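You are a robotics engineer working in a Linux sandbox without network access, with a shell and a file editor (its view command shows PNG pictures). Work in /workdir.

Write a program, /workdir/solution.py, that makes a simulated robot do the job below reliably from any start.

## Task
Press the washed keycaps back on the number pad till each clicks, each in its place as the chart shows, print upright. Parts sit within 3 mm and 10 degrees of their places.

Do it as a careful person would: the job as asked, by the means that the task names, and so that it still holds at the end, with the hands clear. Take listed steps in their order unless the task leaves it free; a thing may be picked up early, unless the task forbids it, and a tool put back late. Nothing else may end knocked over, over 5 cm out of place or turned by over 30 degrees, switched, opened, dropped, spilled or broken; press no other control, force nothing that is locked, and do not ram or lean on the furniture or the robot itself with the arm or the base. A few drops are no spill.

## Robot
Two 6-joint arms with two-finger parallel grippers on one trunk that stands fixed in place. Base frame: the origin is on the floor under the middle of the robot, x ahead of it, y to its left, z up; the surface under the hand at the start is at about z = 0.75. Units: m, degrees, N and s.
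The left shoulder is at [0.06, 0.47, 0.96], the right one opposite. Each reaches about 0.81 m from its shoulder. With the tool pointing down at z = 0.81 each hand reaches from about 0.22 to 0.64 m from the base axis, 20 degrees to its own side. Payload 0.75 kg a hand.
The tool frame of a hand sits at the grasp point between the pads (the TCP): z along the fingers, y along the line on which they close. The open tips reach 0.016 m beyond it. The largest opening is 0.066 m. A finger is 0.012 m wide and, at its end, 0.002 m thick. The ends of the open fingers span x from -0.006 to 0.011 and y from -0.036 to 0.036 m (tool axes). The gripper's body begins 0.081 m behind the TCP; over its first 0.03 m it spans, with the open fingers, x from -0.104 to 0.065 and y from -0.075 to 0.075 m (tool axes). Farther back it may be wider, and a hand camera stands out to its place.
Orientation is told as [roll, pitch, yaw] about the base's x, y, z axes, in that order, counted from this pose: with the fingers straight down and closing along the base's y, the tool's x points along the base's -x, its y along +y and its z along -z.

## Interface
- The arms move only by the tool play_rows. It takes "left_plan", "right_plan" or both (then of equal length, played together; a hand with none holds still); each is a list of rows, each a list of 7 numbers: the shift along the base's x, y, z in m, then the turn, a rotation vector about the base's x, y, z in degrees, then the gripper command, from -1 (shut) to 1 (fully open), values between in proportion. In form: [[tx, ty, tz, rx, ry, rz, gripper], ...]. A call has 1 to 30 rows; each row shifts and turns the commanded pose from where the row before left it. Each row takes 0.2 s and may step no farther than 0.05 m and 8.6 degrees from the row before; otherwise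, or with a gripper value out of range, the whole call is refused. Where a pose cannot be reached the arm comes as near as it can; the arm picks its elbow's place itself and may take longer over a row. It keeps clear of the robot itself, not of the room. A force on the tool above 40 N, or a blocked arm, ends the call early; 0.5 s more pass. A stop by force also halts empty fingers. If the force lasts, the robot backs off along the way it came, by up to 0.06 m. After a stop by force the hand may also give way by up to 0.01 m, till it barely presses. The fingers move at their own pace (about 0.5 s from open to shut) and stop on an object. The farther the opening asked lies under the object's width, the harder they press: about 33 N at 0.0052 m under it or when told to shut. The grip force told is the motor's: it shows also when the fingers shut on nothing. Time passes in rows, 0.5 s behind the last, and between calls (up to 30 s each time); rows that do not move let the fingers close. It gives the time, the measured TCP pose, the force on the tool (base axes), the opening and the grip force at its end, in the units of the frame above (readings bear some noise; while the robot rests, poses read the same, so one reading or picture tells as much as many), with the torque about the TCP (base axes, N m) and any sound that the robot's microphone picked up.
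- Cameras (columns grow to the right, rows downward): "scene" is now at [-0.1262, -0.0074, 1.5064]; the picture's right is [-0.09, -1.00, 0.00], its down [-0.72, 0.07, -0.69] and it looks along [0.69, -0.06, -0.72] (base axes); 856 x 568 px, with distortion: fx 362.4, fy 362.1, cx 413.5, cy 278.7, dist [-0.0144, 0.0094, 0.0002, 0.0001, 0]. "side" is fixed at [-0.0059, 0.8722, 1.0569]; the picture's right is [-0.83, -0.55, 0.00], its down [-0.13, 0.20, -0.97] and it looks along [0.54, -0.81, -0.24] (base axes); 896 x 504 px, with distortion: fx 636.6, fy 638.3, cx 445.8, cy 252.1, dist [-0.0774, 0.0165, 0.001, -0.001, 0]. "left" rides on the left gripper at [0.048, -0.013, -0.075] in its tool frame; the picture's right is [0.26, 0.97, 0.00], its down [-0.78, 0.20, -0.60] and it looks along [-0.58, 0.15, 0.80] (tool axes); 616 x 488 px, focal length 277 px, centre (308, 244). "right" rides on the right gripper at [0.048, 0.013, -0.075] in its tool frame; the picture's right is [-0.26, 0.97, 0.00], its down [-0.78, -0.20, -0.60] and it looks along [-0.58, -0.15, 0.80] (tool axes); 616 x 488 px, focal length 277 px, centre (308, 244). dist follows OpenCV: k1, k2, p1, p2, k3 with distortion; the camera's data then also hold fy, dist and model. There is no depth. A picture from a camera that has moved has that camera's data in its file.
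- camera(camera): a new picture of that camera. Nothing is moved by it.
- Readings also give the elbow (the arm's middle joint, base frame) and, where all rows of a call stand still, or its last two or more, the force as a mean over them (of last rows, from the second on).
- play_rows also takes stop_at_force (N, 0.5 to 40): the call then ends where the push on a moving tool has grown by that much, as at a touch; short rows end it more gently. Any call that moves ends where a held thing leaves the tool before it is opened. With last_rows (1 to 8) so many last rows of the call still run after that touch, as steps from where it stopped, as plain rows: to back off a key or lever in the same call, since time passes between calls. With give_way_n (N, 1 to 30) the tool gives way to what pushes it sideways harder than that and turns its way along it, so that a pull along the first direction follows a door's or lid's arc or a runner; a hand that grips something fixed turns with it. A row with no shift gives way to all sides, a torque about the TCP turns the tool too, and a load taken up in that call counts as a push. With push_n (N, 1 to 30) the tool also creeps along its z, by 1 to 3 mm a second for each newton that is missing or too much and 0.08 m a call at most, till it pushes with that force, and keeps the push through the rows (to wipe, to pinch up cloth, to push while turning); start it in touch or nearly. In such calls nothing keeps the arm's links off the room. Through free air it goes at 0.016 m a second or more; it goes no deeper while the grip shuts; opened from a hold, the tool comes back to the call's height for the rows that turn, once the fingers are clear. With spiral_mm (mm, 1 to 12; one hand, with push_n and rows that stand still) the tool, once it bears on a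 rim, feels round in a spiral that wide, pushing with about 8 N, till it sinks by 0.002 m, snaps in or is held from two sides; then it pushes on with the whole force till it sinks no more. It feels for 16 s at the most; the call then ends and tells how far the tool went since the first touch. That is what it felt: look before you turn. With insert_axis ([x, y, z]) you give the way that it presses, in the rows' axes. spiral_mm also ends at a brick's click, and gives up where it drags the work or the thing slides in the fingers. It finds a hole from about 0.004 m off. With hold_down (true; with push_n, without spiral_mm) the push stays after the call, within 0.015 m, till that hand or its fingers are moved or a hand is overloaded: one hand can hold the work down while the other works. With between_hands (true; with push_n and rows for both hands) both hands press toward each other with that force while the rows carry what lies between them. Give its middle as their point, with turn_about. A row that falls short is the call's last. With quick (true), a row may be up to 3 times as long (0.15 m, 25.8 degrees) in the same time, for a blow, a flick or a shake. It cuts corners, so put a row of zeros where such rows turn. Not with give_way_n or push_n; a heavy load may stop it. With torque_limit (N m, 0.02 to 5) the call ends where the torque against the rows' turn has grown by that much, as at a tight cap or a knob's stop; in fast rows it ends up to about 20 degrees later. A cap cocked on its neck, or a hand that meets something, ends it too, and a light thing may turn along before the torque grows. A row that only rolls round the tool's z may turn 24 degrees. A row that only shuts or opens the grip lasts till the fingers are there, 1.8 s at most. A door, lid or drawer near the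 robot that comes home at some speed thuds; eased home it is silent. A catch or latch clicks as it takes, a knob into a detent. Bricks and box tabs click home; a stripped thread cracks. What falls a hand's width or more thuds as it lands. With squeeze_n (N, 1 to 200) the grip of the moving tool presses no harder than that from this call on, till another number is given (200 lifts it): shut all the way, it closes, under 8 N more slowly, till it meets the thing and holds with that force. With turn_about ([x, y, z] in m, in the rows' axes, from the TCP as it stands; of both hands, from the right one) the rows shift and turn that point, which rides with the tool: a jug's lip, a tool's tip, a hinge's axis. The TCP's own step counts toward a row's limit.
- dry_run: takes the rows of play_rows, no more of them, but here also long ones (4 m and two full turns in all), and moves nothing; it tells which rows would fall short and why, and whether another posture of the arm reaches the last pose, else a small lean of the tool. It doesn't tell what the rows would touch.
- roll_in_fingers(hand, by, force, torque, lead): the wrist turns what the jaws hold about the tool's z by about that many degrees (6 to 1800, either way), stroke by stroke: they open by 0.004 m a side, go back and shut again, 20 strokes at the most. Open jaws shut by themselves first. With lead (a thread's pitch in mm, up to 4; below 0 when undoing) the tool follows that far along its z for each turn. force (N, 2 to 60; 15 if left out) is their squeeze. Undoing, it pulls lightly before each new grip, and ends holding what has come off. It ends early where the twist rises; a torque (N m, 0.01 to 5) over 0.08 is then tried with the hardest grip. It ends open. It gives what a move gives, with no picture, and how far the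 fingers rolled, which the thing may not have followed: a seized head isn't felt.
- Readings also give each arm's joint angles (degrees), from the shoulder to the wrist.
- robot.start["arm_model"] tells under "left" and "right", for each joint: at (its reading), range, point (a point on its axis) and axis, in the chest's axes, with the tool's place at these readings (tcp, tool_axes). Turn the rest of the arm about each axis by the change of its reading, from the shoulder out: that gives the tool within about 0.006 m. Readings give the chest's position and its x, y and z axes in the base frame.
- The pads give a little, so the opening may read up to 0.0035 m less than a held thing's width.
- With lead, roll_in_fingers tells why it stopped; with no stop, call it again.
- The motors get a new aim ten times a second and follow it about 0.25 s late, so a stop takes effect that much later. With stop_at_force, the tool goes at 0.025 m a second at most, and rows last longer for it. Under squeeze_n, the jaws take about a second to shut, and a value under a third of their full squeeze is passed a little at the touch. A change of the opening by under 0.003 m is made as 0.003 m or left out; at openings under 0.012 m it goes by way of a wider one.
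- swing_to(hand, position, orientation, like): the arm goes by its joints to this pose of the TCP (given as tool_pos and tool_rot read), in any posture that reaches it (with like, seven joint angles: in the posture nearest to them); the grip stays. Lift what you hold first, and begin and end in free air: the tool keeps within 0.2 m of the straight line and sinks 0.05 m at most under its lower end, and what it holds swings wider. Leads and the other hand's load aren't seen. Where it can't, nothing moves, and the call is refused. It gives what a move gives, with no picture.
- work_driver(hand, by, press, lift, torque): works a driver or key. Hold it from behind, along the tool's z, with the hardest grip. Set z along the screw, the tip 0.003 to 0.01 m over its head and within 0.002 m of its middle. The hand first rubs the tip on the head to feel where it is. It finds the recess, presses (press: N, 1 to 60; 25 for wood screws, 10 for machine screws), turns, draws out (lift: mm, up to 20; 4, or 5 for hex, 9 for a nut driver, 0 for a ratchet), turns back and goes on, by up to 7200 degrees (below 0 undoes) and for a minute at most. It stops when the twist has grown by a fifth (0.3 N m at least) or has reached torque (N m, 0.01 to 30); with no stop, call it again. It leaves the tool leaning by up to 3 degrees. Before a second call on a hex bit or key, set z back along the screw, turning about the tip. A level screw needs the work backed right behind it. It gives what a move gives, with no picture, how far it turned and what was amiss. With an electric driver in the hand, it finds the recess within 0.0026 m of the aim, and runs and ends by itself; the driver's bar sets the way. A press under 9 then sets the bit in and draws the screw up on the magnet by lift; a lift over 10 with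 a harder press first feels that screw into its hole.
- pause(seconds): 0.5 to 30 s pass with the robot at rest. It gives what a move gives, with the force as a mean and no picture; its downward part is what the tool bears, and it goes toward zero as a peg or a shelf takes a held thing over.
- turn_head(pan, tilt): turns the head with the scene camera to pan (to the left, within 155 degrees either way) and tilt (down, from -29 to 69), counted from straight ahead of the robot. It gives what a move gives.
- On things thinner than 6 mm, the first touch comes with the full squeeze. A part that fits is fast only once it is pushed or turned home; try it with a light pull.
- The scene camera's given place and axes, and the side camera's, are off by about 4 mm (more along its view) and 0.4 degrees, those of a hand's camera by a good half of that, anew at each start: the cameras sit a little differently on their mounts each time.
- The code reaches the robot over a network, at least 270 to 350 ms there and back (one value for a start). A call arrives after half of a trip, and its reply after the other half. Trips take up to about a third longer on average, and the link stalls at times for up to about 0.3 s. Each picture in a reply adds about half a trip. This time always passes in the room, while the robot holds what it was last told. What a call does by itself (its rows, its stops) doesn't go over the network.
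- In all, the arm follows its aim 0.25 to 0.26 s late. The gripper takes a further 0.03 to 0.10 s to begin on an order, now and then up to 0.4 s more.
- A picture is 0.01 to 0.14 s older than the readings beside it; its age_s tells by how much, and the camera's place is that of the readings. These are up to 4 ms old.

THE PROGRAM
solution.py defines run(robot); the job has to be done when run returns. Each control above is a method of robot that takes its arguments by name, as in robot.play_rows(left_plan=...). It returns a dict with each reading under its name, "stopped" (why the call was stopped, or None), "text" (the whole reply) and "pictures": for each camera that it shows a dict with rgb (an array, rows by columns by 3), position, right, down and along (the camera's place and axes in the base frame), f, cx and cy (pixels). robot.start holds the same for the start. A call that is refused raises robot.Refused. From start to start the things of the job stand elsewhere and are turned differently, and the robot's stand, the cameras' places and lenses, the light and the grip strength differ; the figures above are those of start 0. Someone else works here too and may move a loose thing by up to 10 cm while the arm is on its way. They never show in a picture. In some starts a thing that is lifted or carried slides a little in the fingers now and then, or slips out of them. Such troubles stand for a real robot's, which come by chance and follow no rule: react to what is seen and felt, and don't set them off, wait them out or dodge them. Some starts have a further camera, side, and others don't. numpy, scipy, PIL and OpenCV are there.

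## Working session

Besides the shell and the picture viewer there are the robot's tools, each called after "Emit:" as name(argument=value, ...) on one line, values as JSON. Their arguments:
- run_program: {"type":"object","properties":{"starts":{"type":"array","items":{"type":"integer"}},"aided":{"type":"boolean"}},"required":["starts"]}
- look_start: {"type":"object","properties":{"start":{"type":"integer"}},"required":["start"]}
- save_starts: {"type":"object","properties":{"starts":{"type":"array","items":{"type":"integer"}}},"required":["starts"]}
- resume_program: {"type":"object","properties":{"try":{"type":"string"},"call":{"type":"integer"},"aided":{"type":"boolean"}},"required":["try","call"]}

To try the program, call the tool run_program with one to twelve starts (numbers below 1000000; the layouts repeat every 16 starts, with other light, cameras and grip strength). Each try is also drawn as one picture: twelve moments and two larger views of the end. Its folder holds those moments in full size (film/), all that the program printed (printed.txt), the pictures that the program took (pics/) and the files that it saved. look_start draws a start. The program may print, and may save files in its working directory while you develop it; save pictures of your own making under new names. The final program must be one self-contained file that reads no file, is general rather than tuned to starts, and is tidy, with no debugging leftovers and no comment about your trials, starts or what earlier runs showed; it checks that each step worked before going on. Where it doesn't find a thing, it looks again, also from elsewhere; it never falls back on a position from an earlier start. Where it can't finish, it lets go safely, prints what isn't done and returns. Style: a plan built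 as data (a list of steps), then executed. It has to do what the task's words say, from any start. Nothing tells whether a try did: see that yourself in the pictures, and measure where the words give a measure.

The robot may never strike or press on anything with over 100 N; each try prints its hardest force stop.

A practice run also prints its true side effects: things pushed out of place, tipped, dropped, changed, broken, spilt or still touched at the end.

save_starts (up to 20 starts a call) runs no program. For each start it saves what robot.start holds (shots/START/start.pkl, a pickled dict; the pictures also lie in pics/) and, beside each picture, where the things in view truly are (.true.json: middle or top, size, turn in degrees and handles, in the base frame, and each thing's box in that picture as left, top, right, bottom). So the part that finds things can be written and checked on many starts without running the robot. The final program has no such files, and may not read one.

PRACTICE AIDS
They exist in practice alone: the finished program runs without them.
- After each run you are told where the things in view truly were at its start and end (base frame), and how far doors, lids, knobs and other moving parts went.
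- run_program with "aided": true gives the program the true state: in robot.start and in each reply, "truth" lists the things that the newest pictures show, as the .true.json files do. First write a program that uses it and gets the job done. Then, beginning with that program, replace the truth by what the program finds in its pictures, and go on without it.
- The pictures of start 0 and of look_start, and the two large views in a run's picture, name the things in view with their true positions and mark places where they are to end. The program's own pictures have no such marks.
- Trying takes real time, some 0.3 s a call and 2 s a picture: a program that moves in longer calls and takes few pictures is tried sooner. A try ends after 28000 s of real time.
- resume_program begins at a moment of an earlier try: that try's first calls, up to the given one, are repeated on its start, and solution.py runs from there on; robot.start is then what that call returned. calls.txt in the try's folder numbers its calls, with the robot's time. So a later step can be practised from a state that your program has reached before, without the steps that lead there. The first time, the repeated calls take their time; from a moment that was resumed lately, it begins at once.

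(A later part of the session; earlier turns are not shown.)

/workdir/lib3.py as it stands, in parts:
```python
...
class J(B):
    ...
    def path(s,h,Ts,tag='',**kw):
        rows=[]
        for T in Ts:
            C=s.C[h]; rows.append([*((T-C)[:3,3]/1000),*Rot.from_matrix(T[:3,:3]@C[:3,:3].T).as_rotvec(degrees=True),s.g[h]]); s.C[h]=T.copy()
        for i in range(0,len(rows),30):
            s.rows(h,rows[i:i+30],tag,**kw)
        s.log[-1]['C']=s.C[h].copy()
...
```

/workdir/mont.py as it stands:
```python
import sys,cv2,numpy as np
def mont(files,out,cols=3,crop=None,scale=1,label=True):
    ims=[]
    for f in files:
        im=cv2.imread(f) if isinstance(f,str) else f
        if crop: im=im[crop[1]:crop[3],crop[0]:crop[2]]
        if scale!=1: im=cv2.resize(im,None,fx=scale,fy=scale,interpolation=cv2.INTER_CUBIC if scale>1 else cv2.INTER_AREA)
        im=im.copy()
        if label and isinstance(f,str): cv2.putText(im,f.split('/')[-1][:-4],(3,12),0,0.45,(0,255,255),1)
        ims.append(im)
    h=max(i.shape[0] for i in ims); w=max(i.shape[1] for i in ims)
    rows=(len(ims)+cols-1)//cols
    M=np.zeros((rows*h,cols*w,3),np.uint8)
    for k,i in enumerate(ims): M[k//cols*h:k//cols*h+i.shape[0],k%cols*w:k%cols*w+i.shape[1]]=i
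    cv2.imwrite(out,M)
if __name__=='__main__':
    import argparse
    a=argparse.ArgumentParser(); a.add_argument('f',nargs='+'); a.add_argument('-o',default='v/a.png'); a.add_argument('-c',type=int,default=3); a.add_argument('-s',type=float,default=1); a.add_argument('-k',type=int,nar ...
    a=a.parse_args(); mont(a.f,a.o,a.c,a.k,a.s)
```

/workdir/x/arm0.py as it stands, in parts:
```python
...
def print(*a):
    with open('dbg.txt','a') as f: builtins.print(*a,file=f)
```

```bash
cd /workdir && sed -n 1400,1800p solution.py
```

```text
        if it cannot go straight to its stem: to be taken by another grip, or to be turned over. None if no grip will do."""
        cap, spots = self.caps[key], self.free_spots()
        options = [grip for grip in grips(key) if is_upright(cap) or grip.aside == grip.quarter % 180 == 0]
        tools, own_costs = np.array([grip.tool for grip in options]), np.array([grip.cost for grip in options])
        if is_upright(cap):
            ends = {arm: np.array([pad @ place(key)]) for arm, pad in self.pads.items()}
            end_costs = np.array([seating_cost(key, grip, self.seated) for grip in options])
        else:
            ends, end_costs = dict.fromkeys(self.arms, spots @ RIGHTING), 0
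        finish = {arm: end_costs + self.setback_costs('seat', key, arm, options)
                  + handling_costs(arm, ends[arm][:, None] @ tools, self.wall) for arm in self.arms}
        at_spots = {arm: handling_costs(arm, spots[:, None] @ tools, self.wall) for arm in self.arms}
        onward = np.min([(own_costs + at_spots[arm] + finish[arm].min(0)).min(1) for arm in self.arms], 0)
        routes = []
        for arm, frame in itertools.product(self.arms, stances(key, cap)):
            blocked = [self.is_blocked(arm, key, tool, grip_width(key, inv(tool) @ cap) + CLEARANCE) for tool in frame @ tools]
            take = (own_costs + np.where(blocked, np.inf, 0) + self.setback_costs('take', key, arm, options)
                    + handling_costs(arm, frame @ tools, self.wall))
            for costs, targets in ((finish[arm], [None] if is_upright(cap) else ends[arm]),
                                   (DETOUR_COST + at_spots[arm] + onward[:, None] + spots[:, :1, 3] / 200, spots)):
                target, option = np.unravel_index((take + costs).argmin(), costs.shape)
                routes.append((take[option] + costs[target, option], arm, options[option], frame, targets[target]))
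        cost, arm, grip, frame, spot = min(routes, key=lambda route: route[0])
        if not np.isfinite(cost):
            return None
        return arm, grip, inv(cap) @ frame @ grip.tool, None if spot is None else resting(key, spot @ inv(frame) @ cap, TABLE)

    # ------------------------------------------------------------ handling a cap

    def close_on(self, arm, key, tool, cap):
        """Come down to a pose and close the fingers on a cap. Where something is in their way, higher up will do."""
        trim = arm.trim
        for _ in range(10):
            if carry(arm.pose, TIP)[2] < carry(tool, TIP)[2] - 1.1:
                arm.rise(7)  # the shoulder sticks on smaller moves upwards
            error = arm.nudge(tool, TIP)
            if abs(error @ tool[:3, 1]) < 1.2 and norm(error[:2]) < 1.6 and abs(error[2]) < 1.1:
                break
        if error[2] > 1.1:
            arm.trim = trim  # fingers that are held up teach nothing about the joints
        if norm(error[:2]) > 4 or not -4.5 < error[2] < 5.5:
            raise Trouble(f'the fingers do not get to the {key} cap')
        if error[2] > 3:
            arm.relax()
        arm.grip(LIGHT_SQUEEZE)
        self.caps.pop(key, None)
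        self.held = key, inv(arm.pose) @ cap
        if arm.opening < 6:
            raise Trouble(f'the fingers missed the {key} cap')

    def pick(self, arm, key, grip):
        """Take a loose cap, with the tool at a pose in its frame, and lift it."""
        self.use(arm)
        width = grip_width(key, inv(grip))
        arm.gap = width + CLEARANCE
        arm.go(raised(self.caps[key] @ grip))
        arm.approach(self.sight_cap(arm, key, False) @ grip, GRIP_DEPTH + (8 if is_upright(self.caps[key]) else 13))
        cap = self.sight_cap(arm, key, True)
        self.close_on(arm, key, cap @ grip, cap)
        if abs(arm.opening + 1 - width) > 3.5:
            self.let_go(arm, CLEARANCE)
            raise Trouble(f'the fingers closed on something other than the {key} cap')
        arm.go(raised(arm.pose), pace=20)
        if is_upright(cap):
            self.check_grip(arm, arm.look())

    def clear_away(self, arms, key, middle):
        """Take a cap of which only the middle is known, with the fingers clear of the pad, to the bare table."""
        gap, options = 36 + 2 * stretch(key).max(), []
        for arm, angle, lean in itertools.product(arms, range(0, 360, 15), (0, 15, -15, 30, -30, 42)):
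            tool = shift(*middle) @ shift(0, 0, -3) @ yaw(angle) @ pitch(lean) @ DOWN @ shift(*-TIP)
            higher = max(shortfall(inv(self.pads[arm]) @ tool, np.arange(0, gap + 4, 4), self.seated) + 1.5, 0)
            tool, way = shift(0, 0, higher) @ tool, ('clear', key, angle % 180 // 45)
            options.append((handling_costs(arm, tool, self.wall) + higher + abs(lean) / 10 + SETBACK_COST * self.setbacks[way]
                            + DETOUR_COST * self.is_blocked(arm, key, tool, gap), arm, way, tool))
        cost, arm, way, tool = min(options, key=lambda option: option[0])
        self.setbacks[way] += 1
        self.last_seen[key] = middle[:2]
        self.groped.append(middle)
        if not np.isfinite(cost):
            raise Trouble(f'the {key} cap is out of reach')
        self.use(arm)
        arm.gap = gap
        arm.go(raised(tool))
        arm.approach(tool, 16)
        self.close_on(arm, key, tool, shift(*middle) @ roll(180) @ shift(*-SOCKET / 2))
        self.groped.clear()
        self.put_aside(arm)

    def holding(self, arm, cap):
        """The tool's pose that brings the held cap to a pose, leaning a little if the arm falls short."""
        outward = yaw(np.degrees(np.arctan2(*(cap[:2, 3] - arm.shoulder[:2])[::-1])))
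        pivot = shift(*carry(cap, SOCKET)) @ outward
        for lean in range(7):
            tool = pivot @ pitch(-lean) @ inv(pivot) @ cap @ inv(self.held[1])
            if arm.inverse(tool)[1] < np.radians(66.5):
                return tool
        raise Trouble(f'the {self.held[0]} cap cannot be brought there in this grip')

    def steer(self, arm, cap, free=True):
        """Bring the held cap's socket to where a close pose has it. Gives the error that is left."""
        return arm.nudge(cap @ inv(self.held[1]), carry(self.held[1], SOCKET), free)

    def let_go(self, arm, more=RELEASE):
        self.held = None
        arm.set_gap(min(arm.opening + more, OPEN))

    def put_down(self, arm, spot):
        """Lower the held cap till it meets the table, and leave it there."""
        key = self.held[0]
        arm.go(raised(self.holding(arm, spot)))
        arm.approach(self.holding(arm, spot), 14)
        for lower in range(3, 30, 6):
            error = self.steer(arm, shift(0, 0, -lower) @ spot, False)
            if error[2] > 4 or arm.load > 20:
                break
        arm.relax()
        cap = arm.pose @ self.held[1]
        self.last_seen[key] = cap[:2, 3]
        if cap[2, 2] > 0.97:
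            self.note_caps({key: levelled(cap, cap[2, 3])})
        self.let_go(arm, 10)
        arm.rise(18)
        arm.go(raised(arm.pose), pace=20)

    def put_aside(self, arm):
        """Put the held cap down on the handiest free spot, tilted as it is."""
        arm.go(raised(arm.pose), pace=20)
        key, held = self.held
        cap = shift(*-arm.pose[:3, 3]) @ arm.pose @ held
        spots = self.free_spots() @ resting(key, cap, -CAP_HEIGHT)
        costs = handling_costs(arm, spots @ inv(held), self.wall) + norm((spots @ inv(held) - arm.pose)[:, :3], axis=(1, 2)) / 100
        self.put_down(arm, spots[costs.argmin()])

    def hover(self, arm, key):
        """Bring the held cap high over its place, and measure both."""
        for _ in range(3):
            arm.go(raised(self.holding(arm, self.pads[arm] @ place(key))))
            if self.has_slid(arm, view := arm.look()):
                self.check_grip(arm, view)
            pad = self.sight_pad(arm, view, False)
            if norm((raised(self.holding(arm, pad @ place(key))) - arm.pose)[:2, 3]) < 20:
                return
        raise Trouble('the pad keeps moving')

    def line_up(self, arm, key, height, tolerance):
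        """Bring the held cap straight over its seat, by that height or a little more. True if it is there.
        It is moved sideways while it is still higher than its neighbours."""
        over = place(key, SEATED_TOP + height + 1.7)
        arm.approach(self.holding(arm, self.pads[arm] @ over), max(6, CAP_HEIGHT + 3 - height))
        for _ in range(7):
            if self.has_slid(arm, view := arm.look()):
                return False
            pad = self.sight_pad(arm, view, True)
            off = inv(pad @ over) @ arm.pose @ self.held[1]
            x, y, z = carry(off, SOCKET) - SOCKET
            if np.hypot(x, y) < tolerance and abs(z) < 1.8 and abs(heading(off)) < 2:
                return True
            if np.hypot(x, y) > 10:
                return False
            for above, sideways, upright in [(z, 1.3, 4)] * bool(z > 4 and np.hypot(x, y) > 1.5) + [(0, 0.8 * tolerance, 1.5)]:
                for _ in range(6):
                    error = self.steer(arm, shift(0, 0, above) @ pad @ over)
                    if norm(error[:2]) < sideways and abs(error[2]) < upright:
                        break
        return False

    def press_until_click(self, arm, key):
        """Press harder and harder, and ease off. Gives how far the fingertips went aside under the load."""
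        goal, start = arm.joints, carry(arm.pose, TIP)
        try:
            for force in PRESSES:
                if not arm.clicked:
                    arm.press(goal, force)
            slide = (carry(arm.pose, TIP) - start)[:2]
            arm.relax()
        finally:
            if arm.clicked:
                self.seated.add(key)
        return slide

    def press_held(self, arm, key):
        """Lower the held cap on to its stem and press, unless it is held far off its middle. True if it has
        found the stem."""
        for _ in range(4):
            error = self.steer(arm, self.pads[arm] @ place(key), False)
            if arm.clicked or norm(error[:2]) < 1.1 and error[2] < 2.8:
                break
        if not arm.clicked and norm(error[:2]) > 1.5:
            return False
        if norm(carry(inv(self.held[1]), TIP)[:2]) > 6 and not arm.clicked:
            return error[2] < 2.8
        arm.grip(FIRM_SQUEEZE)
        self.press_until_click(arm, key)
        if arm.clicked:
            return True
        self.check_grip(arm, view := arm.look())
        off = carry(inv(self.sight_pad(arm, view, True) @ place(key)) @ arm.pose @ self.held[1], SOCKET) - SOCKET
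        return norm(off[:2]) < 1.5 and off[2] < 2.3

    def press_loose(self, arm, key):
        """Press a cap that lies loose on its stem home with the shut fingers, or with their lower corner
        if they lean. Pushed beside its stem a cap rocks; the next push is then made farther the other way.
        A cap that has clicked before need not do so again."""
        opening, aside = arm.gap, np.zeros(3)
        for _ in range(2 if key in self.seated else 4):
            view = arm.look()
            pad = self.sight_pad(arm, view.without([(self.pads[arm] @ place(key, SEATED_TOP + 2), SHAPES[key])], 6), True)
            if (height := height_on_stem(view, key, pad)) is None:
                raise Trouble(f'the {key} cap does not lie on its stem')
            seat = pad @ place(key)
            tip = TIP - [6.5 * np.clip((inv(seat) @ arm.pose)[2, 0] / 0.14, -1, 1), 0, 0]
            on_top = shift(*seat[:3, 3] + aside - carry(arm.pose, tip)) @ arm.pose
            arm.set_gap(0)
            for above in height + 3, 0:
                for _ in range(6):
                    error = arm.nudge(shift(0, 0, above) @ on_top, tip, above > 0)
                    if norm(error[:2]) < 0.9:
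                        break
            slide = self.press_until_click(arm, key)
            arm.rise(12)
            if arm.clicked:
                return
            aside[:2] -= 1.2 * slide / max(norm(slide), 1)
            arm.set_gap(opening)
        if key not in self.seated:
            raise Trouble(f'the {key} cap does not click')

    def press_in_place(self, key):
        """Come down over a cap that lies on its stem, and press it home."""
        self.locate_pad()
        options = [(grip.cost + handling_costs(arm, self.pads[arm] @ place(key) @ grip.tool, self.wall)
                    + seating_cost(key, grip, ()) + self.setback_costs('seat', key, arm, [grip])[0], arm, grip)
                   for arm in self.arms for grip in grips(key)]
        cost, arm, grip = min(options, key=lambda option: option[0])
        if not np.isfinite(cost):
            raise Trouble(f'the place of the {key} cap is out of reach')
        self.setbacks['seat', key, arm.hand, grip.quarter] += 1
        self.use(arm)
        arm.gap, arm.clicked = grip_width(key, inv(grip.tool)) + CLEARANCE, False
        arm.go(raised(self.pads[arm] @ place(key) @ grip.tool))
        arm.approach(self.sight_pad(arm, arm.look(), False) @ place(key) @ grip.tool, GRIP_DEPTH + 12)
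        self.press_loose(arm, key)
        arm.go(raised(arm.pose), pace=20)

    def seat(self, arm, key, crowded):
        """Bring the held cap on to its stem and press it home. Where seated caps leave no room for the
        fingers, it is let go with the fingertips just over them and slips down between them."""
        arm.clicked = False
        for _ in range(4):
            self.hover(arm, key)
            if crowded:
                if self.line_up(arm, key, grip_depth(self.held[1]), 0.65):
                    break
            elif all(is_crowded(key, shift(x, 0, 0) @ self.held[1], self.seated) for x in (-1.5, 0, 1.5)):
                raise Trouble(f'the {key} cap is held so that the fingers have no room')
            elif self.line_up(arm, key, STEM_TOP + CAP_HEIGHT - SEATED_TOP + 0.5, 0.8) and self.press_held(arm, key):
                break
            arm.rise(12)
        else:
            raise Trouble(f'the {key} cap did not find its stem')
        self.last_seen[key] = arm.pose[:2, 3]
        self.let_go(arm)
        arm.rise(SEATED_TOP + 12 - carry(inv(self.pads[arm]) @ arm.pose, TIP)[2])
        if key not in self.seated:
            self.press_loose(arm, key)
        arm.go(raised(arm.pose), pace=20)
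        self.askew |= min(self.print_matches(arm, arm.look()).values(), default=1) < 0.5

    def move_on(self, key):
        """Bring a cap from where it lies on to its stem, or to a spot from where that can be done.
        If it lies where no proper grip works, it is first taken anyhow to the bare table."""
        if self.setbacks['take', key] > 2 or not (route := self.route(key)):
            self.setbacks['take', key] = 0
            self.clear_away(self.arms, key, middle_of(self.caps.pop(key)))
            return
        arm, grip, tool, spot = route
        step = 'take'
        try:
            self.pick(arm, key, tool)
            if spot is None:
                step = 'seat'
                self.seat(arm, key, lacks_room(key, grip, self.seated))
            else:
                self.put_down(arm, spot)
        except Trouble:
            self.setbacks.update([(step, key), (step, key, arm.hand, grip.quarter)])
            raise

    def mount(self, key):
        """Bring a cap from wherever it is on to its stem."""
        for _ in range(12):
            if key in self.seated:
                return
            self.locate_pad()
            if key in self.caps:
                self.move_on(key)
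            else:
                self.search(key)
        raise Trouble(f'no way was found to bring the {key} cap to its place')

    def inspect(self):
        """Look at the pad from several sides. Caps whose print shows in no view do not count as seated;
        they are doubtful, and so are those near where one was heard to come off."""
        self.locate_pad()
        views = self.look_around(self.pads[self.working or self.arms[0]][:2, 3])
        matches = [self.print_matches(self.working, view) for view in views]
        off = {key for key in self.seated if max((seen[key] for seen in matches if key in seen), default=1) < 0.5}
        for arm in self.arms:
            self.doubtful |= {key for key in self.seated for point in arm.pops
                              if np.all(abs(carry(inv(self.pads[arm] @ place(key)), point))[:2] < 30 + stretch(key))}
            arm.pops = []
        self.seated, self.doubtful, self.askew = self.seated - off, self.doubtful | off, False

    def inspect_if_in_doubt(self):
        if self.askew or any(arm.pops for arm in self.arms):
            self.inspect()

    def recover(self):
        """After trouble: get the working hand clear and empty."""
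        arm = self.working
        if arm is None or not self.in_trouble:
            self.in_trouble = False
            return
        if self.held:
            self.last_seen[self.held[0]] = arm.pose[:2, 3]
            if self.held[0] in self.seated or arm.opening < 6:
                self.let_go(arm)
        if arm.aim is None:
            arm.get_clear()
        elif carry(arm.pose, TIP)[2] < CRUISE - 10:
            arm.rise(15)
            arm.go(raised(arm.pose), pace=20)
        self.setbacks['recover'] += 1
        if self.held and arm.opening > 6 and self.setbacks['recover'] < 5:
            self.put_aside(arm)
        elif self.held:
            self.let_go(arm)
        self.in_trouble, self.setbacks['recover'] = False, 0

    def rest(self):
        self.use(None)


# In this order each cap can be held on two sides that have no neighbour yet, but for the last three,
# which are guided by neighbours on all four sides.
ORDER = ['four', 'lock', 'star', 'dot', 'five', 'slash', 'minus', 'three', 'nine',
         'seven', 'enter', 'zero', 'one', 'plus', 'eight', 'two', 'six']
Step = collections.namedtuple('Step', 'action arguments vital', defaults=((), False))
MOUNTING = [step for key in ORDER for step in (Step(Job.mount, (key,)), Step(Job.inspect_if_in_doubt))]
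PLAN = [
    Step(Job.wake, vital=True),
    Step(Job.survey_table, vital=True),
    Step(Job.locate_caps),
    Step(Job.locate_pad, vital=True),
    *MOUNTING,
    Step(Job.inspect),
    *MOUNTING,
]
TRIES = 8


def attempt(job, step):
    """Carry out a step, getting the hand clear after each trouble. True if the step is done."""
    for _ in range(TRIES):
        try:
            job.recover()
            step.action(job, *step.arguments)
            return True
        except (Trouble, ValueError, IndexError, cv2.error) as trouble:
            print(f'Trouble: {trouble}.')
            job.in_trouble = True
    return False


def repairs(job):
    """Further steps for the doubtful caps."""
    off, on = sorted(job.doubtful - job.seated), sorted(job.doubtful & job.seated)
    job.doubtful.clear()
    return [Step(Job.mount, (key,)) for key in off] + [Step(Job.press_in_place, (key,)) for key in on]


def run(robot):
    job, plan = Job(robot), PLAN
    while plan:
        step, *plan = plan
        if not attempt(job, step):
            if step.vital:
                break
        plan = repairs(job) + plan
    attempt(job, Step(Job.rest))
    print('Not done: these caps are not on the pad: ' + ', '.join(job.loose()) if job.loose() else 'All caps are on the pad.')
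```

Emit:
run_program(starts=[107,109,111,100,102,105])

```text
start 107: the program ran to its end; ended at 6224 s after 3467 calls; force stops 0; side effects: none; picture: runs/045_start107/film.png
truly, at the start (base frame, m): number pad middle [0.489, -0.1, 0.758], turned -107.0 degrees; lock keycap middle [0.515, 0.253, 0.76], turned -102.0 degrees; slash keycap middle [0.46, -0.233, 0.76], turned -90.0 degrees; star keycap middle [0.573, 0.382, 0.76], turned -101.0 degrees; minus keycap middle [0.519, -0.23, 0.76], turned -19.0 degrees; seven keycap middle [0.458, -0.295, 0.76], turned -99.0 degrees; eight keycap middle [0.576, -0.356, 0.76], turned -78.0 degrees; nine keycap middle [0.454, 0.314, 0.76], turned 168.0 degrees; plus keycap middle [0.572, 0.311, 0.76], turned -104.0 degrees; four keycap middle [0.515, -0.293, 0.76], turned -88.0 degrees; five keycap middle [0.518, 0.384, 0.76], turned -96.0 degrees; six keycap middle [0.518, -0.356, 0.76], turned 2.0 degrees; one keycap middle [0.572, -0.293, 0.76], turned -67.0 degrees; two keycap middle [0.458, 0.381, 0.76], turned -68.0 degrees; three keycap middle [0.517, 0.317, 0.76], turned -177.0 degrees; enter keycap middle [0.573, 0.251, 0.76], turned -75.0 degrees
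truly, at the end (base frame, m): number pad middle [0.489, -0.098, 0.758], turned -109.0 degrees; lock keycap middle [0.289, -0.002, 0.756], turned -58.0 degrees; slash keycap middle [0.524, -0.101, 0.778], turned -109.0 degrees; star keycap middle [0.518, -0.119, 0.778], turned -108.0 degrees; minus keycap middle [0.512, -0.136, 0.778], turned -109.0 degrees; seven keycap middle [0.513, -0.076, 0.778], turned -110.0 degrees; eight keycap middle [0.506, -0.094, 0.778], turned -107.0 degrees; nine keycap middle [0.5, -0.112, 0.778], turned -111.0 degrees; plus keycap middle [0.485, -0.127, 0.778], turned -110.0 degrees; four keycap middle [0.495, -0.07, 0.778], turned -108.0 degrees; five keycap middle [0.488, -0.088, 0.778], turned -109.0 degrees; six keycap middle [0.482, -0.106, 0.778], turned -109.0 degrees; one keycap middle [0.477, -0.064, 0.778], turned -111.0 degrees; two keycap middle [0.47, -0.082, 0.778], turned -108.0 degrees; three keycap middle [0.464, -0.1, 0.778], turned -112.0 degrees; enter keycap middle [0.449, -0.114, 0.778], turned -107.0 degrees
Trouble: the lock cap is not where it was.
Trouble: the lock cap is not where it was.
Trouble: the lock cap is not where it was.
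Trouble: no way was found to bring the lock cap to its place.
Trouble: no way was found to bring the lock cap to its place.
Trouble: no way was found to bring the lock cap to its place.
Trouble: no way was found to bring the lock cap to its place.
Trouble: no way was found to bring the lock cap to its place.
Trouble: the enter cap does not sit in the fingers as it should.
Trouble: the pad is not where it was.
Trouble: no way was found to bring the lock cap to its place.
Trouble: no way was found to bring the lock cap to its place.
Trouble: no way was found to bring the lock cap to its place.
Trouble: no way was found to bring the lock cap to its place.
Trouble: no way was found to bring the lock cap to its place.
Trouble: no way was found to bring the lock cap to its place.
Trouble: no way was found to bring the lock cap to its place.
Trouble: no way was found to bring the lock cap to its place.
Not done: these caps are not on the pad: lock

start 109: the program ran to its end; ended at 1586 s after 793 calls; force stops 0; side effects: none; picture: runs/045_start109/film.png
truly, at the start (base frame, m): number pad middle [0.499, 0.157, 0.758], turned -170.0 degrees; lock keycap middle [0.507, 0.304, 0.76], turned -104.0 degrees; slash keycap middle [0.434, -0.167, 0.76], turned -94.0 degrees; star keycap middle [0.571, 0.43, 0.76], turned -104.0 degrees; minus keycap middle [0.493, -0.169, 0.76], turned -23.0 degrees; seven keycap middle [0.428, -0.229, 0.76], turned -103.0 degrees; eight keycap middle [0.541, -0.298, 0.76], turned -83.0 degrees; nine keycap middle [0.448, 0.368, 0.76], turned 166.0 degrees; plus keycap middle [0.567, 0.359, 0.76], turned -107.0 degrees; four keycap middle [0.484, -0.231, 0.76], turned -92.0 degrees; five keycap middle [0.515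, 0.435, 0.76], turned -98.0 degrees; six keycap middle [0.483, -0.295, 0.76], turned -2.0 degrees; one keycap middle [0.541, -0.235, 0.76], turned -71.0 degrees; two keycap middle [0.456, 0.434, 0.76], turned -71.0 degrees; three keycap middle [0.512, 0.368, 0.76], turned -179.0 degrees; enter keycap middle [0.565, 0.299, 0.76], turned -77.0 degrees
truly, at the end (base frame, m): number pad middle [0.499, 0.157, 0.758], turned -172.0 degrees; lock keycap middle [0.532, 0.127, 0.778], turned -170.0 degrees; slash keycap middle [0.514, 0.125, 0.778], turned -171.0 degrees; star keycap middle [0.495, 0.122, 0.778], turned -171.0 degrees; minus keycap middle [0.476, 0.119, 0.778], turned -171.0 degrees; seven keycap middle [0.53, 0.146, 0.778], turned -173.0 degrees; eight keycap middle [0.511, 0.144, 0.778], turned -172.0 degrees; nine keycap middle [0.492, 0.141, 0.778], turned -172.0 degrees; plus keycap middle [0.472, 0.147, 0.778], turned -172.0 degrees; four keycap middle [0.527, 0.165, 0.778], turned -172.0 degrees; five keycap middle [0.508, 0.162, 0.778], turned -171.0 degrees; six keycap middle [0.489, 0.16, 0.778], turned -172.0 degrees; one keycap middle [0.524, 0.184, 0.778], turned -173.0 degrees; two keycap middle [0.505, 0.181, 0.778], turned -171.0 degrees; three keycap middle [0.486, 0.178, 0.778], turned -172.0 degrees; enter keycap middle [0.466, 0.185, 0.778], turned -172.0 degrees
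Trouble: the dot cap is not where it was.
Trouble: the six cap is not where it was.
All caps are on the pad.

start 111: the program ran to its end; ended at 1441 s after 749 calls; force stops 0; side effects: none; picture: runs/045_start111/film.png
truly, at the start (base frame, m): number pad middle [0.553, 0.203, 0.758], turned -98.0 degrees; lock keycap middle [0.555, 0.364, 0.76], turned -100.0 degrees; slash keycap middle [0.476, -0.135, 0.76], turned -87.0 degrees; star keycap middle [0.61, 0.494, 0.76], turned -100.0 degrees; minus keycap middle [0.535, -0.13, 0.76], turned -16.0 degrees; seven keycap middle [0.477, -0.198, 0.76], turned -96.0 degrees; eight keycap middle [0.598, -0.252, 0.76], turned -76.0 degrees; nine keycap middle [0.492, 0.424, 0.76], turned 170.0 degrees; plus keycap middle [0.611, 0.423, 0.76], turned -103.0 degrees; four keycap middle [0.534, -0.193, 0.76], turned -85.0 degrees; five keycap middle [0.554, 0.495, 0.76], turned -94.0 degrees; six keycap middle [0.54, -0.256, 0.76], turned 5.0 degrees; one keycap middle [0.591, -0.19, 0.76], turned -64.0 degrees; two keycap middle [0.495, 0.49, 0.76], turned -67.0 degrees; three keycap middle [0.555, 0.428, 0.76], turned -175.0 degrees; enter keycap middle [0.613, 0.363, 0.76], turned -73.0 degrees
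truly, at the end (base frame, m): number pad middle [0.556, 0.202, 0.758], turned -98.0 degrees; lock keycap middle [0.594, 0.226, 0.778], turned -97.0 degrees; slash keycap middle [0.591, 0.207, 0.778], turned -100.0 degrees; star keycap middle [0.589, 0.188, 0.778], turned -97.0 degrees; minus keycap middle [0.586, 0.169, 0.778], turned -100.0 degrees; seven keycap middle [0.575, 0.228, 0.778], turned -97.0 degrees; eight keycap middle [0.572, 0.21, 0.778], turned -97.0 degrees; nine keycap middle [0.57, 0.191, 0.778], turned -97.0 degrees; plus keycap middle [0.558, 0.173, 0.778], turned -97.0 degrees; four keycap middle [0.556, 0.231, 0.778], turned -98.0 degrees; five keycap middle [0.554, 0.212, 0.778], turned -98.0 degrees; six keycap middle [0.551, 0.193, 0.778], turned -97.0 degrees; one keycap middle [0.537, 0.234, 0.778], turned -97.0 degrees; two keycap middle [0.535, 0.215, 0.778], turned -95.0 degrees; three keycap middle [0.532, 0.196, 0.778], turned -97.0 degrees; enter keycap middle [0.52, 0.178, 0.778], turned -99.0 degrees
All caps are on the pad.

start 100: the program ran to its end; ended at 6114 s after 3334 calls; force stops 0; side effects: none; picture: runs/045_start100/film.png
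truly, at the start (base frame, m): number pad middle [0.539, 0.185, 0.758], turned -5.0 degrees; lock keycap middle [0.51, 0.394, 0.76], turned -98.0 degrees; slash keycap middle [0.445, -0.022, 0.76], turned -100.0 degrees; star keycap middle [0.561, 0.526, 0.76], turned -98.0 degrees; minus keycap middle [0.504, -0.03, 0.76], turned -29.0 degrees; seven keycap middle [0.433, -0.083, 0.76], turned -109.0 degrees; eight keycap middle [0.538, -0.164, 0.76], turned -89.0 degrees; nine keycap middle [0.445, 0.452, 0.76], turned 172.0 degrees; plus keycap middle [0.564, 0.455, 0.76], turned -101.0 degrees; four keycap middle [0.489, -0.091, 0.76], turned -98.0 degrees; five keycap middle [0.505, 0.525, 0.76], turned -92.0 degrees; six keycap middle [0.481, -0.154, 0.76], turned -8.0 degrees; one keycap middle [0.545, -0.101, 0.76], turned -77.0 degrees; two keycap middle [0.445, 0.518, 0.76], turned -65.0 degrees; three keycap middle [0.508, 0.458, 0.76], turned -173.0 degrees; enter keycap middle [0.568, 0.395, 0.76], turned -71.0 degrees
truly, at the end (base frame, m): number pad middle [0.539, 0.186, 0.758], turned -6.0 degrees; lock keycap middle [0.515, 0.223, 0.778], turned -7.0 degrees; slash keycap middle [0.534, 0.221, 0.778], turned -6.0 degrees; star keycap middle [0.553, 0.219, 0.778], turned -7.0 degrees; minus keycap middle [0.572, 0.217, 0.778], turned -6.0 degrees; seven keycap middle [0.513, 0.204, 0.778], turned -7.0 degrees; eight keycap middle [0.532, 0.202, 0.778], turned -7.0 degrees; nine keycap middle [0.551, 0.2, 0.778], turned -8.0 degrees; plus keycap middle [0.568, 0.189, 0.778], turned -8.0 degrees; four keycap middle [0.511, 0.185, 0.778], turned -7.0 degrees; five keycap middle [0.529, 0.183, 0.778], turned -7.0 degrees; six keycap middle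 [0.548, 0.181, 0.778], turned -7.0 degrees; one keycap middle [0.508, 0.167, 0.778], turned -6.0 degrees; two keycap middle [0.527, 0.164, 0.778], turned -6.0 degrees; three keycap middle [0.546, 0.162, 0.778], turned -8.0 degrees; enter keycap middle [0.315, -0.001, 0.756], turned -112.0 degrees
Trouble: the fingers do not get to the enter cap.
Trouble: the fingers do not get to the enter cap.
Trouble: no way was found to bring the enter cap to its place.
Trouble: no way was found to bring the enter cap to its place.
Trouble: no way was found to bring the enter cap to its place.
Trouble: no way was found to bring the enter cap to its place.
Trouble: no way was found to bring the enter cap to its place.
Trouble: no way was found to bring the enter cap to its place.
Trouble: the zero cap is not where it was.
Trouble: the fingers do not get to the zero cap.
Trouble: the fingers do not get to the one cap.
Trouble: no way was found to bring the enter cap to its place.
Trouble: no way was found to bring the enter cap to its place.
Trouble: no way was found to bring the enter cap to its place.
Trouble: no way was found to bring the enter cap to its place.
Trouble: no way was found to bring the enter cap to its place.
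Trouble: the right arm was stopped in row 7 (right hand): the held thing left the tool; the commanded pose is now the measured one.
Trouble: the fingers missed the enter cap.
Trouble: the fingers do not get to the enter cap.
Not done: these caps are not on the pad: enter

start 102: the program ran to its end; ended at 1740 s after 884 calls; force stops 0; side effects: none; picture: runs/045_start102/film.png
truly, at the start (base frame, m): number pad middle [0.485, 0.102, 0.758], turned 57.0 degrees; lock keycap middle [0.5, 0.391, 0.76], turned -105.0 degrees; slash keycap middle [0.44, -0.125, 0.76], turned -89.0 degrees; star keycap middle [0.565, 0.516, 0.76], turned -104.0 degrees; minus keycap middle [0.499, -0.122, 0.76], turned -17.0 degrees; seven keycap middle [0.44, -0.188, 0.76], turned -97.0 degrees; eight keycap middle [0.559, -0.246, 0.76], turned -77.0 degrees; nine keycap middle [0.442, 0.456, 0.76], turned 165.0 degrees; plus keycap middle [0.56, 0.446, 0.76], turned -107.0 degrees; four keycap middle [0.496, -0.184, 0.76], turned -87.0 degrees; five keycap middle [0.509, 0.522, 0.76], turned -99.0 degrees; six keycap middle [0.501, -0.248, 0.76], turned 4.0 degrees; one keycap middle [0.553, -0.183, 0.76], turned -65.0 degrees; two keycap middle [0.449, 0.522, 0.76], turned -71.0 degrees; three keycap middle [0.505, 0.455, 0.76], turned -180.0 degrees; enter keycap middle [0.558, 0.386, 0.76], turned -78.0 degrees
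truly, at the end (base frame, m): number pad middle [0.486, 0.102, 0.758], turned 58.0 degrees; lock keycap middle [0.442, 0.096, 0.778], turned 58.0 degrees; slash keycap middle [0.452, 0.112, 0.778], turned 59.0 degrees; star keycap middle [0.462, 0.128, 0.778], turned 57.0 degrees; minus keycap middle [0.472, 0.144, 0.778], turned 58.0 degrees; seven keycap middle [0.458, 0.086, 0.778], turned 58.0 degrees; eight keycap middle [0.468, 0.102, 0.778], turned 58.0 degrees; nine keycap middle [0.478, 0.118, 0.778], turned 58.0 degrees; plus keycap middle [0.497, 0.129, 0.778], turned 58.0 degrees; four keycap middle [0.474, 0.076, 0.778], turned 58.0 degrees; five keycap middle [0.484, 0.092, 0.778], turned 55.0 degrees; six keycap middle [0.494, 0.108, 0.778], turned 58.0 degrees; one keycap middle [0.49, 0.065, 0.778], turned 59.0 degrees; two keycap middle [0.5, 0.081, 0.778], turned 58.0 degrees; three keycap middle [0.51, 0.097, 0.778], turned 58.0 degrees; enter keycap middle [0.529, 0.108, 0.778], turned 57.0 degrees
Trouble: the pad is not where it was.
All caps are on the pad.

start 105: the program ran to its end; ended at 1401 s after 742 calls; force stops 0; side effects: none; picture: runs/045_start105/film.png
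truly, at the start (base frame, m): number pad middle [0.425, 0.008, 0.758], turned 31.0 degrees; lock keycap middle [0.465, 0.203, 0.76], turned -102.0 degrees; slash keycap middle [0.4, -0.283, 0.76], turned -83.0 degrees; star keycap middle [0.523, 0.332, 0.76], turned -101.0 degrees; minus keycap middle [0.458, -0.274, 0.76], turned -12.0 degrees; seven keycap middle [0.406, -0.345, 0.76], turned -92.0 degrees; eight keycap middle [0.53, -0.391, 0.76], turned -72.0 degrees; nine keycap middle [0.404, 0.264, 0.76], turned 168.0 degrees; plus keycap middle [0.522, 0.261, 0.76], turned -104.0 degrees; four keycap middle [0.462, -0.336, 0.76], turned -81.0 degrees; five keycap middle [0.468, 0.334, 0.76], turned -96.0 degrees; six keycap middle [0.472, -0.399, 0.76], turned 9.0 degrees; one keycap middle [0.518, -0.329, 0.76], turned -60.0 degrees; two keycap middle [0.408, 0.331, 0.76], turned -68.0 degrees; three keycap middle [0.467, 0.267, 0.76], turned -177.0 degrees; enter keycap middle [0.523, 0.201, 0.76], turned -75.0 degrees
truly, at the end (base frame, m): number pad middle [0.423, 0.01, 0.758], turned 31.0 degrees; lock keycap middle [0.381, 0.024, 0.778], turned 32.0 degrees; slash keycap middle [0.397, 0.034, 0.778], turned 30.0 degrees; star keycap middle [0.413, 0.044, 0.778], turned 31.0 degrees; minus keycap middle [0.43, 0.054, 0.778], turned 31.0 degrees; seven keycap middle [0.39, 0.008, 0.778], turned 31.0 degrees; eight keycap middle [0.407, 0.018, 0.778], turned 31.0 degrees; nine keycap middle [0.423, 0.027, 0.778], turned 31.0 degrees; plus keycap middle [0.444, 0.029, 0.778], turned 30.0 degrees; four keycap middle [0.4, -0.009, 0.778], turned 31.0 degrees; five keycap middle [0.417, 0.001, 0.778], turned 31.0 degrees; six keycap middle [0.433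, 0.011, 0.778], turned 30.0 degrees; one keycap middle [0.41, -0.025, 0.778], turned 33.0 degrees; two keycap middle [0.426, -0.015, 0.778], turned 30.0 degrees; three keycap middle [0.443, -0.005, 0.778], turned 30.0 degrees; enter keycap middle [0.464, -0.004, 0.778], turned 30.0 degrees
Trouble: the dot cap is not where it was.
All caps are on the pad.
```

```bash
cd /workdir; ls runs/045_start107 runs/045_start100 | head -30; ls runs/045_start107/pics | wc -l; sed -n 1,140p runs/045_start107/calls.txt | cut -c1-200; cat lib.py; cat t7.py
```

```text
runs/045_start100:
calls.txt
film
film.png
pics
printed.txt
solution.py

runs/045_start107:
calls.txt
film
film.png
pics
printed.txt
solution.py
1294
1 2.5 s swing_to
2 4.5 s swing_to
3 8.8 s play_rows
4 9.1 s camera
5 13.5 s play_rows
6 17.7 s play_rows
7 18.0 s camera
8 22.4 s play_rows
9 23.8 s turn_head
10 24.1 s camera
11 28.0 s play_rows
12 28.3 s camera
13 33.5 s play_rows
14 33.8 s camera
15 37.8 s play_rows
16 38.1 s camera
17 43.5 s play_rows
18 43.8 s camera
19 50.8 s play_rows
20 54.3 s play_rows
21 54.6 s camera
22 58.0 s play_rows
23 58.3 s camera
24 62.7 s play_rows
25 63.0 s camera
26 66.6 s play_rows
27 66.9 s camera
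28 72.6 s play_rows
29 77.6 s play_rows
30 78.0 s camera
31 82.3 s play_rows
32 82.6 s camera
33 85.6 s play_rows
34 85.9 s camera
35 88.4 s play_rows
36 90.0 s play_rows
37 91.6 s play_rows
38 93.7 s play_rows
39 95.9 s play_rows
40 96.2 s camera
41 99.2 s play_rows
42 99.5 s camera
43 101.6 s play_rows
44 101.9 s camera
45 103.8 s play_rows
46 105.7 s play_rows
47 107.3 s play_rows
48 109.0 s play_rows
49 110.6 s play_rows
50 110.9 s camera
51 112.8 s play_rows
52 114.4 s play_rows
53 115.9 s play_rows
54 119.2 s play_rows
55 120.8 s play_rows
56 122.3 s play_rows
57 124.4 s play_rows
58 126.2 s play_rows
59 126.5 s camera
60 132.7 s play_rows
61 137.3 s play_rows
62 137.6 s camera
63 140.9 s play_rows
64 141.2 s camera
65 143.3 s play_rows
66 145.1 s play_rows
67 147.4 s play_rows
68 147.7 s camera
69 151.1 s play_rows
70 153.5 s play_rows
71 155.7 s play_rows
72 157.5 s play_rows
73 159.1 s play_rows
74 160.3 s play_rows
75 162.3 s play_rows
76 164.4 s play_rows
77 170.0 s play_rows
78 176.9 s play_rows
79 177.2 s camera
80 180.6 s play_rows
81 180.9 s camera
82 183.2 s play_rows
83 185.2 s play_rows
84 192.2 s play_rows
85 197.0 s play_rows
86 197.3 s camera
87 199.5 s play_rows
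88 199.8 s camera
89 202.0 s play_rows
90 203.7 s play_rows
91 205.9 s play_rows
92 210.9 s play_rows
93 213.2 s play_rows
94 215.2 s play_rows
95 216.8 s play_rows
96 218.0 s play_rows
97 220.1 s play_rows
98 222.2 s play_rows
99 225.4 s play_rows
100 225.7 s camera
101 234.6 s play_rows
102 234.8 s camera
103 238.4 s play_rows
104 238.7 s camera
105 241.0 s play_rows
106 243.0 s play_rows
107 245.4 s play_rows
108 245.7 s camera
109 250.3 s play_rows
110 252.5 s play_rows
111 254.6 s play_rows
112 256.4 s play_rows
113 258.0 s play_rows
114 259.2 s play_rows
115 261.3 s play_rows
116 263.3 s play_rows
117 269.3 s play_rows
118 276.1 s play_rows
119 276.5 s camera
120 279.9 s play_rows
121 280.2 s camera
122 282.5 s play_rows
123 284.6 s play_rows
124 291.4 s play_rows
125 296.3 s play_rows
126 296.6 s camera
127 303.2 s play_rows
128 303.5 s camera
129 308.5 s play_rows
130 310.8 s play_rows
131 312.8 s play_rows
132 314.4 s play_rows
133 316.0 s play_rows
134 317.6 s play_rows
135 319.3 s play_rows
136 320.9 s play_rows
137 322.6 s play_rows
138 324.2 s play_rows
139 325.8 s play_rows
140 327.4 s play_rows
import pickle,sys,glob,json,os,time
for f in os.environ.get('PARTS','head legends geo parts see scene arm').split(): exec(compile(open(f's/{f}.py').read(),f's/{f}.py','exec'))
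np.set_printoptions(suppress=True,linewidth=200,precision=2)
from mont import mont
def camT(p):
    R=np.array([p['right'],p['down'],p['along']]).T
    u,s,v=np.linalg.svd(R); T=np.eye(4); T[:3,:3]=u@v; T[:3,3]=np.array(p['position'])*1000; return T
VERB=True
def dbg(*a):
    if VERB: print(*a)
cv2.setNumThreads(1)
def logs(run):
    L=[]
    with open(f'runs/{run}/log.pkl','rb') as f:
        while 1:
            try: L.append(pickle.load(f))
            except EOFError: break
    looks=[e for e in L if e['kind']=='look']; files=sorted([f for f in glob.glob(f'runs/{run}/pics/*.png') if 'left' in f or 'right' in f],key=lambda f:int(os.path.basename(f).split('_')[0])); files=[f for f in files if not os.path.basename(f).startswith('000')]
    for e,f in zip(looks,files[-len(looks):] if len(files)>=len(looks) else files): e['file']=f
    white={}
    for e in looks:
        if e['hand'] not in white and 'file' in e:
            v=view_of(e); white[e['hand']]=np.median(v.rgb[v.free*v.grey>np.median(v.grey[v.free>0])],0)
        if e.get('white') is None: e['white']=white.get(e['hand'])
    return L
def view_of(e):
    rgb=cv2.imread(e['file'])[...,::-1]; assert int(rgb.sum())==e['sum']
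    return View(rgb,e['pose']@e['mount'],e.get('white')).without([(e['pose'],f) for f in fingers(FINGER,e['opening'])],3)
def mkarm(h):
    class R: start=pickle.load(open('shots/0/start.pkl','rb'))
    return Arm(R,h)
exec(open('lib.py').read())
ims=[]; cache={}
for a in sys.argv[1:]:
    run,n=a.split(':'); run=glob.glob('runs/%s_start%s'%tuple(run.split('/')))[0][5:]
    if run not in cache: cache[run]=[e for e in logs(run) if e['kind']=='look']
    im=cv2.imread(cache[run][int(n)-1]['file'])
    if os.environ.get('Z'): im=cv2.resize(im[90:290,190:430],None,fx=1.75,fy=1.75,interpolation=cv2.INTER_CUBIC)
    else: im=cv2.resize(im,(420,333),interpolation=cv2.INTER_AREA)
    cv2.putText(im,a,(5,20),0,0.6,(0,0,255),2); ims.append(im)
mont(ims,'v/a.png',3)
```

View /workdir/runs/045_start107/film.png

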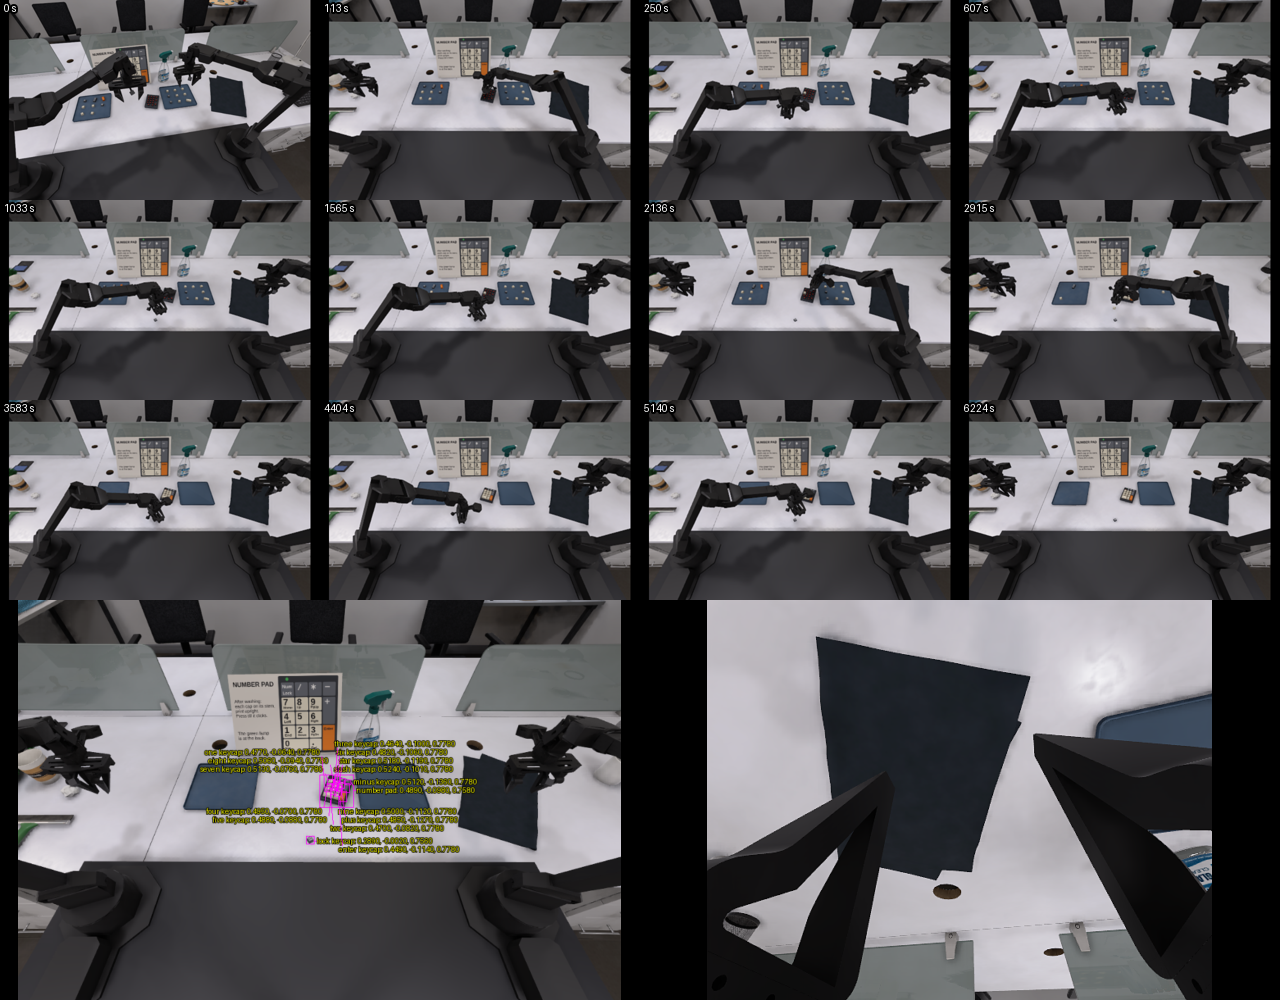

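```bash
cd /workdir && ls runs/045_start107/pics | head -8; cat runs/045_start107/pics/$(ls runs/045_start107/pics | grep json | sed -n 30p); cat mont.py; cat > t8.py <<'E'
import sys,glob,os,cv2
from mont import mont
run=glob.glob('runs/%s_start%s'%tuple(sys.argv[1].split('/')))[0]
lo,hi=int(sys.argv[2]),int(sys.argv[3]); step=int(sys.argv[4]) if len(sys.argv)>4 else 1
fs=sorted(glob.glob(run+'/pics/*.png'),key=lambda f:int(os.path.basename(f).split('_')[0]))
fs=[f for f in fs if lo<=int(os.path.basename(f).split('_')[0])<=hi][::step]
ims=[]
for f in fs[:20]:
    im=cv2.imread(f)
    if os.environ.get('Z'): im=cv2.resize(im[90:290,190:430],None,fx=1.3,fy=1.3,interpolation=cv2.INTER_CUBIC)
    else: im=cv2.resize(im,(312,247),interpolation=cv2.INTER_AREA)
    cv2.putText(im,os.path.basename(f)[:-4],(5,20),0,0.6,(0,0,255),2); ims.append(im)
mont(ims,'v/a.png',4); print(len(fs))
E
ls runs/045_start107/pics | grep png | sort -n | head -50 | tr '\n' ' '
```

```text
000_left.json
000_left.png
000_right.json
000_right.png
000_scene.json
000_scene.png
000_side.json
000_side.png
{"position": [0.2815, 0.1204, 0.9148], "right": [0.9684, 0.2492, 0.0133], "down": [0.1967, -0.7952, 0.5735], "along": [0.1536, -0.5527, -0.8191], "f": 277.3, "cx": 308.0, "cy": 244.0, "age_s": 0.043}import sys,cv2,numpy as np
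def mont(files,out,cols=3,crop=None,scale=1,label=True):
    ims=[]
    for f in files:
        im=cv2.imread(f) if isinstance(f,str) else f
        if crop: im=im[crop[1]:crop[3],crop[0]:crop[2]]
        if scale!=1: im=cv2.resize(im,None,fx=scale,fy=scale,interpolation=cv2.INTER_CUBIC if scale>1 else cv2.INTER_AREA)
        im=im.copy()
        if label and isinstance(f,str): cv2.putText(im,f.split('/')[-1][:-4],(3,12),0,0.45,(0,255,255),1)
        ims.append(im)
    h=max(i.shape[0] for i in ims); w=max(i.shape[1] for i in ims)
    rows=(len(ims)+cols-1)//cols
    M=np.zeros((rows*h,cols*w,3),np.uint8)
    for k,i in enumerate(ims): M[k//cols*h:k//cols*h+i.shape[0],k%cols*w:k%cols*w+i.shape[1]]=i
    cv2.imwrite(out,M)
if __name__=='__main__':
    import argparse
    a=argparse.ArgumentParser(); a.add_argument('f',nargs='+'); a.add_argument('-o',default='v/a.png'); a.add_argument('-c',type=int,default=3); a.add_argument('-s',type=float,default=1); a.add_argument('-k',type=int,nargs=4)
    a=a.parse_args(); mont(a.f,a.o,a.c,a.k,a.s)
000_left.png 000_right.png 000_scene.png 000_side.png 005_left.png 009_right.png 013_scene.png 015_right.png 018_right.png 020_right.png 023_right.png 027_left.png 030_left.png 032_left.png 035_left.png 040_right.png 042_right.png 045_right.png 052_right.png 055_right.png 057_right.png 064_right.png 076_right.png 080_left.png 082_left.png 087_left.png 101_right.png 103_right.png 109_left.png 111_left.png 125_left.png 128_left.png 130_left.png 134_left.png 147_right.png 149_right.png 155_left.png 158_left.png 185_left.png 187_left.png 190_left.png 195_left.png 206_left.png 208_left.png 215_left.png 226_left.png 228_left.png 235_left.png 246_left.png 248_left.png 
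```

```bash
cd /workdir && python3 t8.py 045/107 80 250
```

```text
27
```

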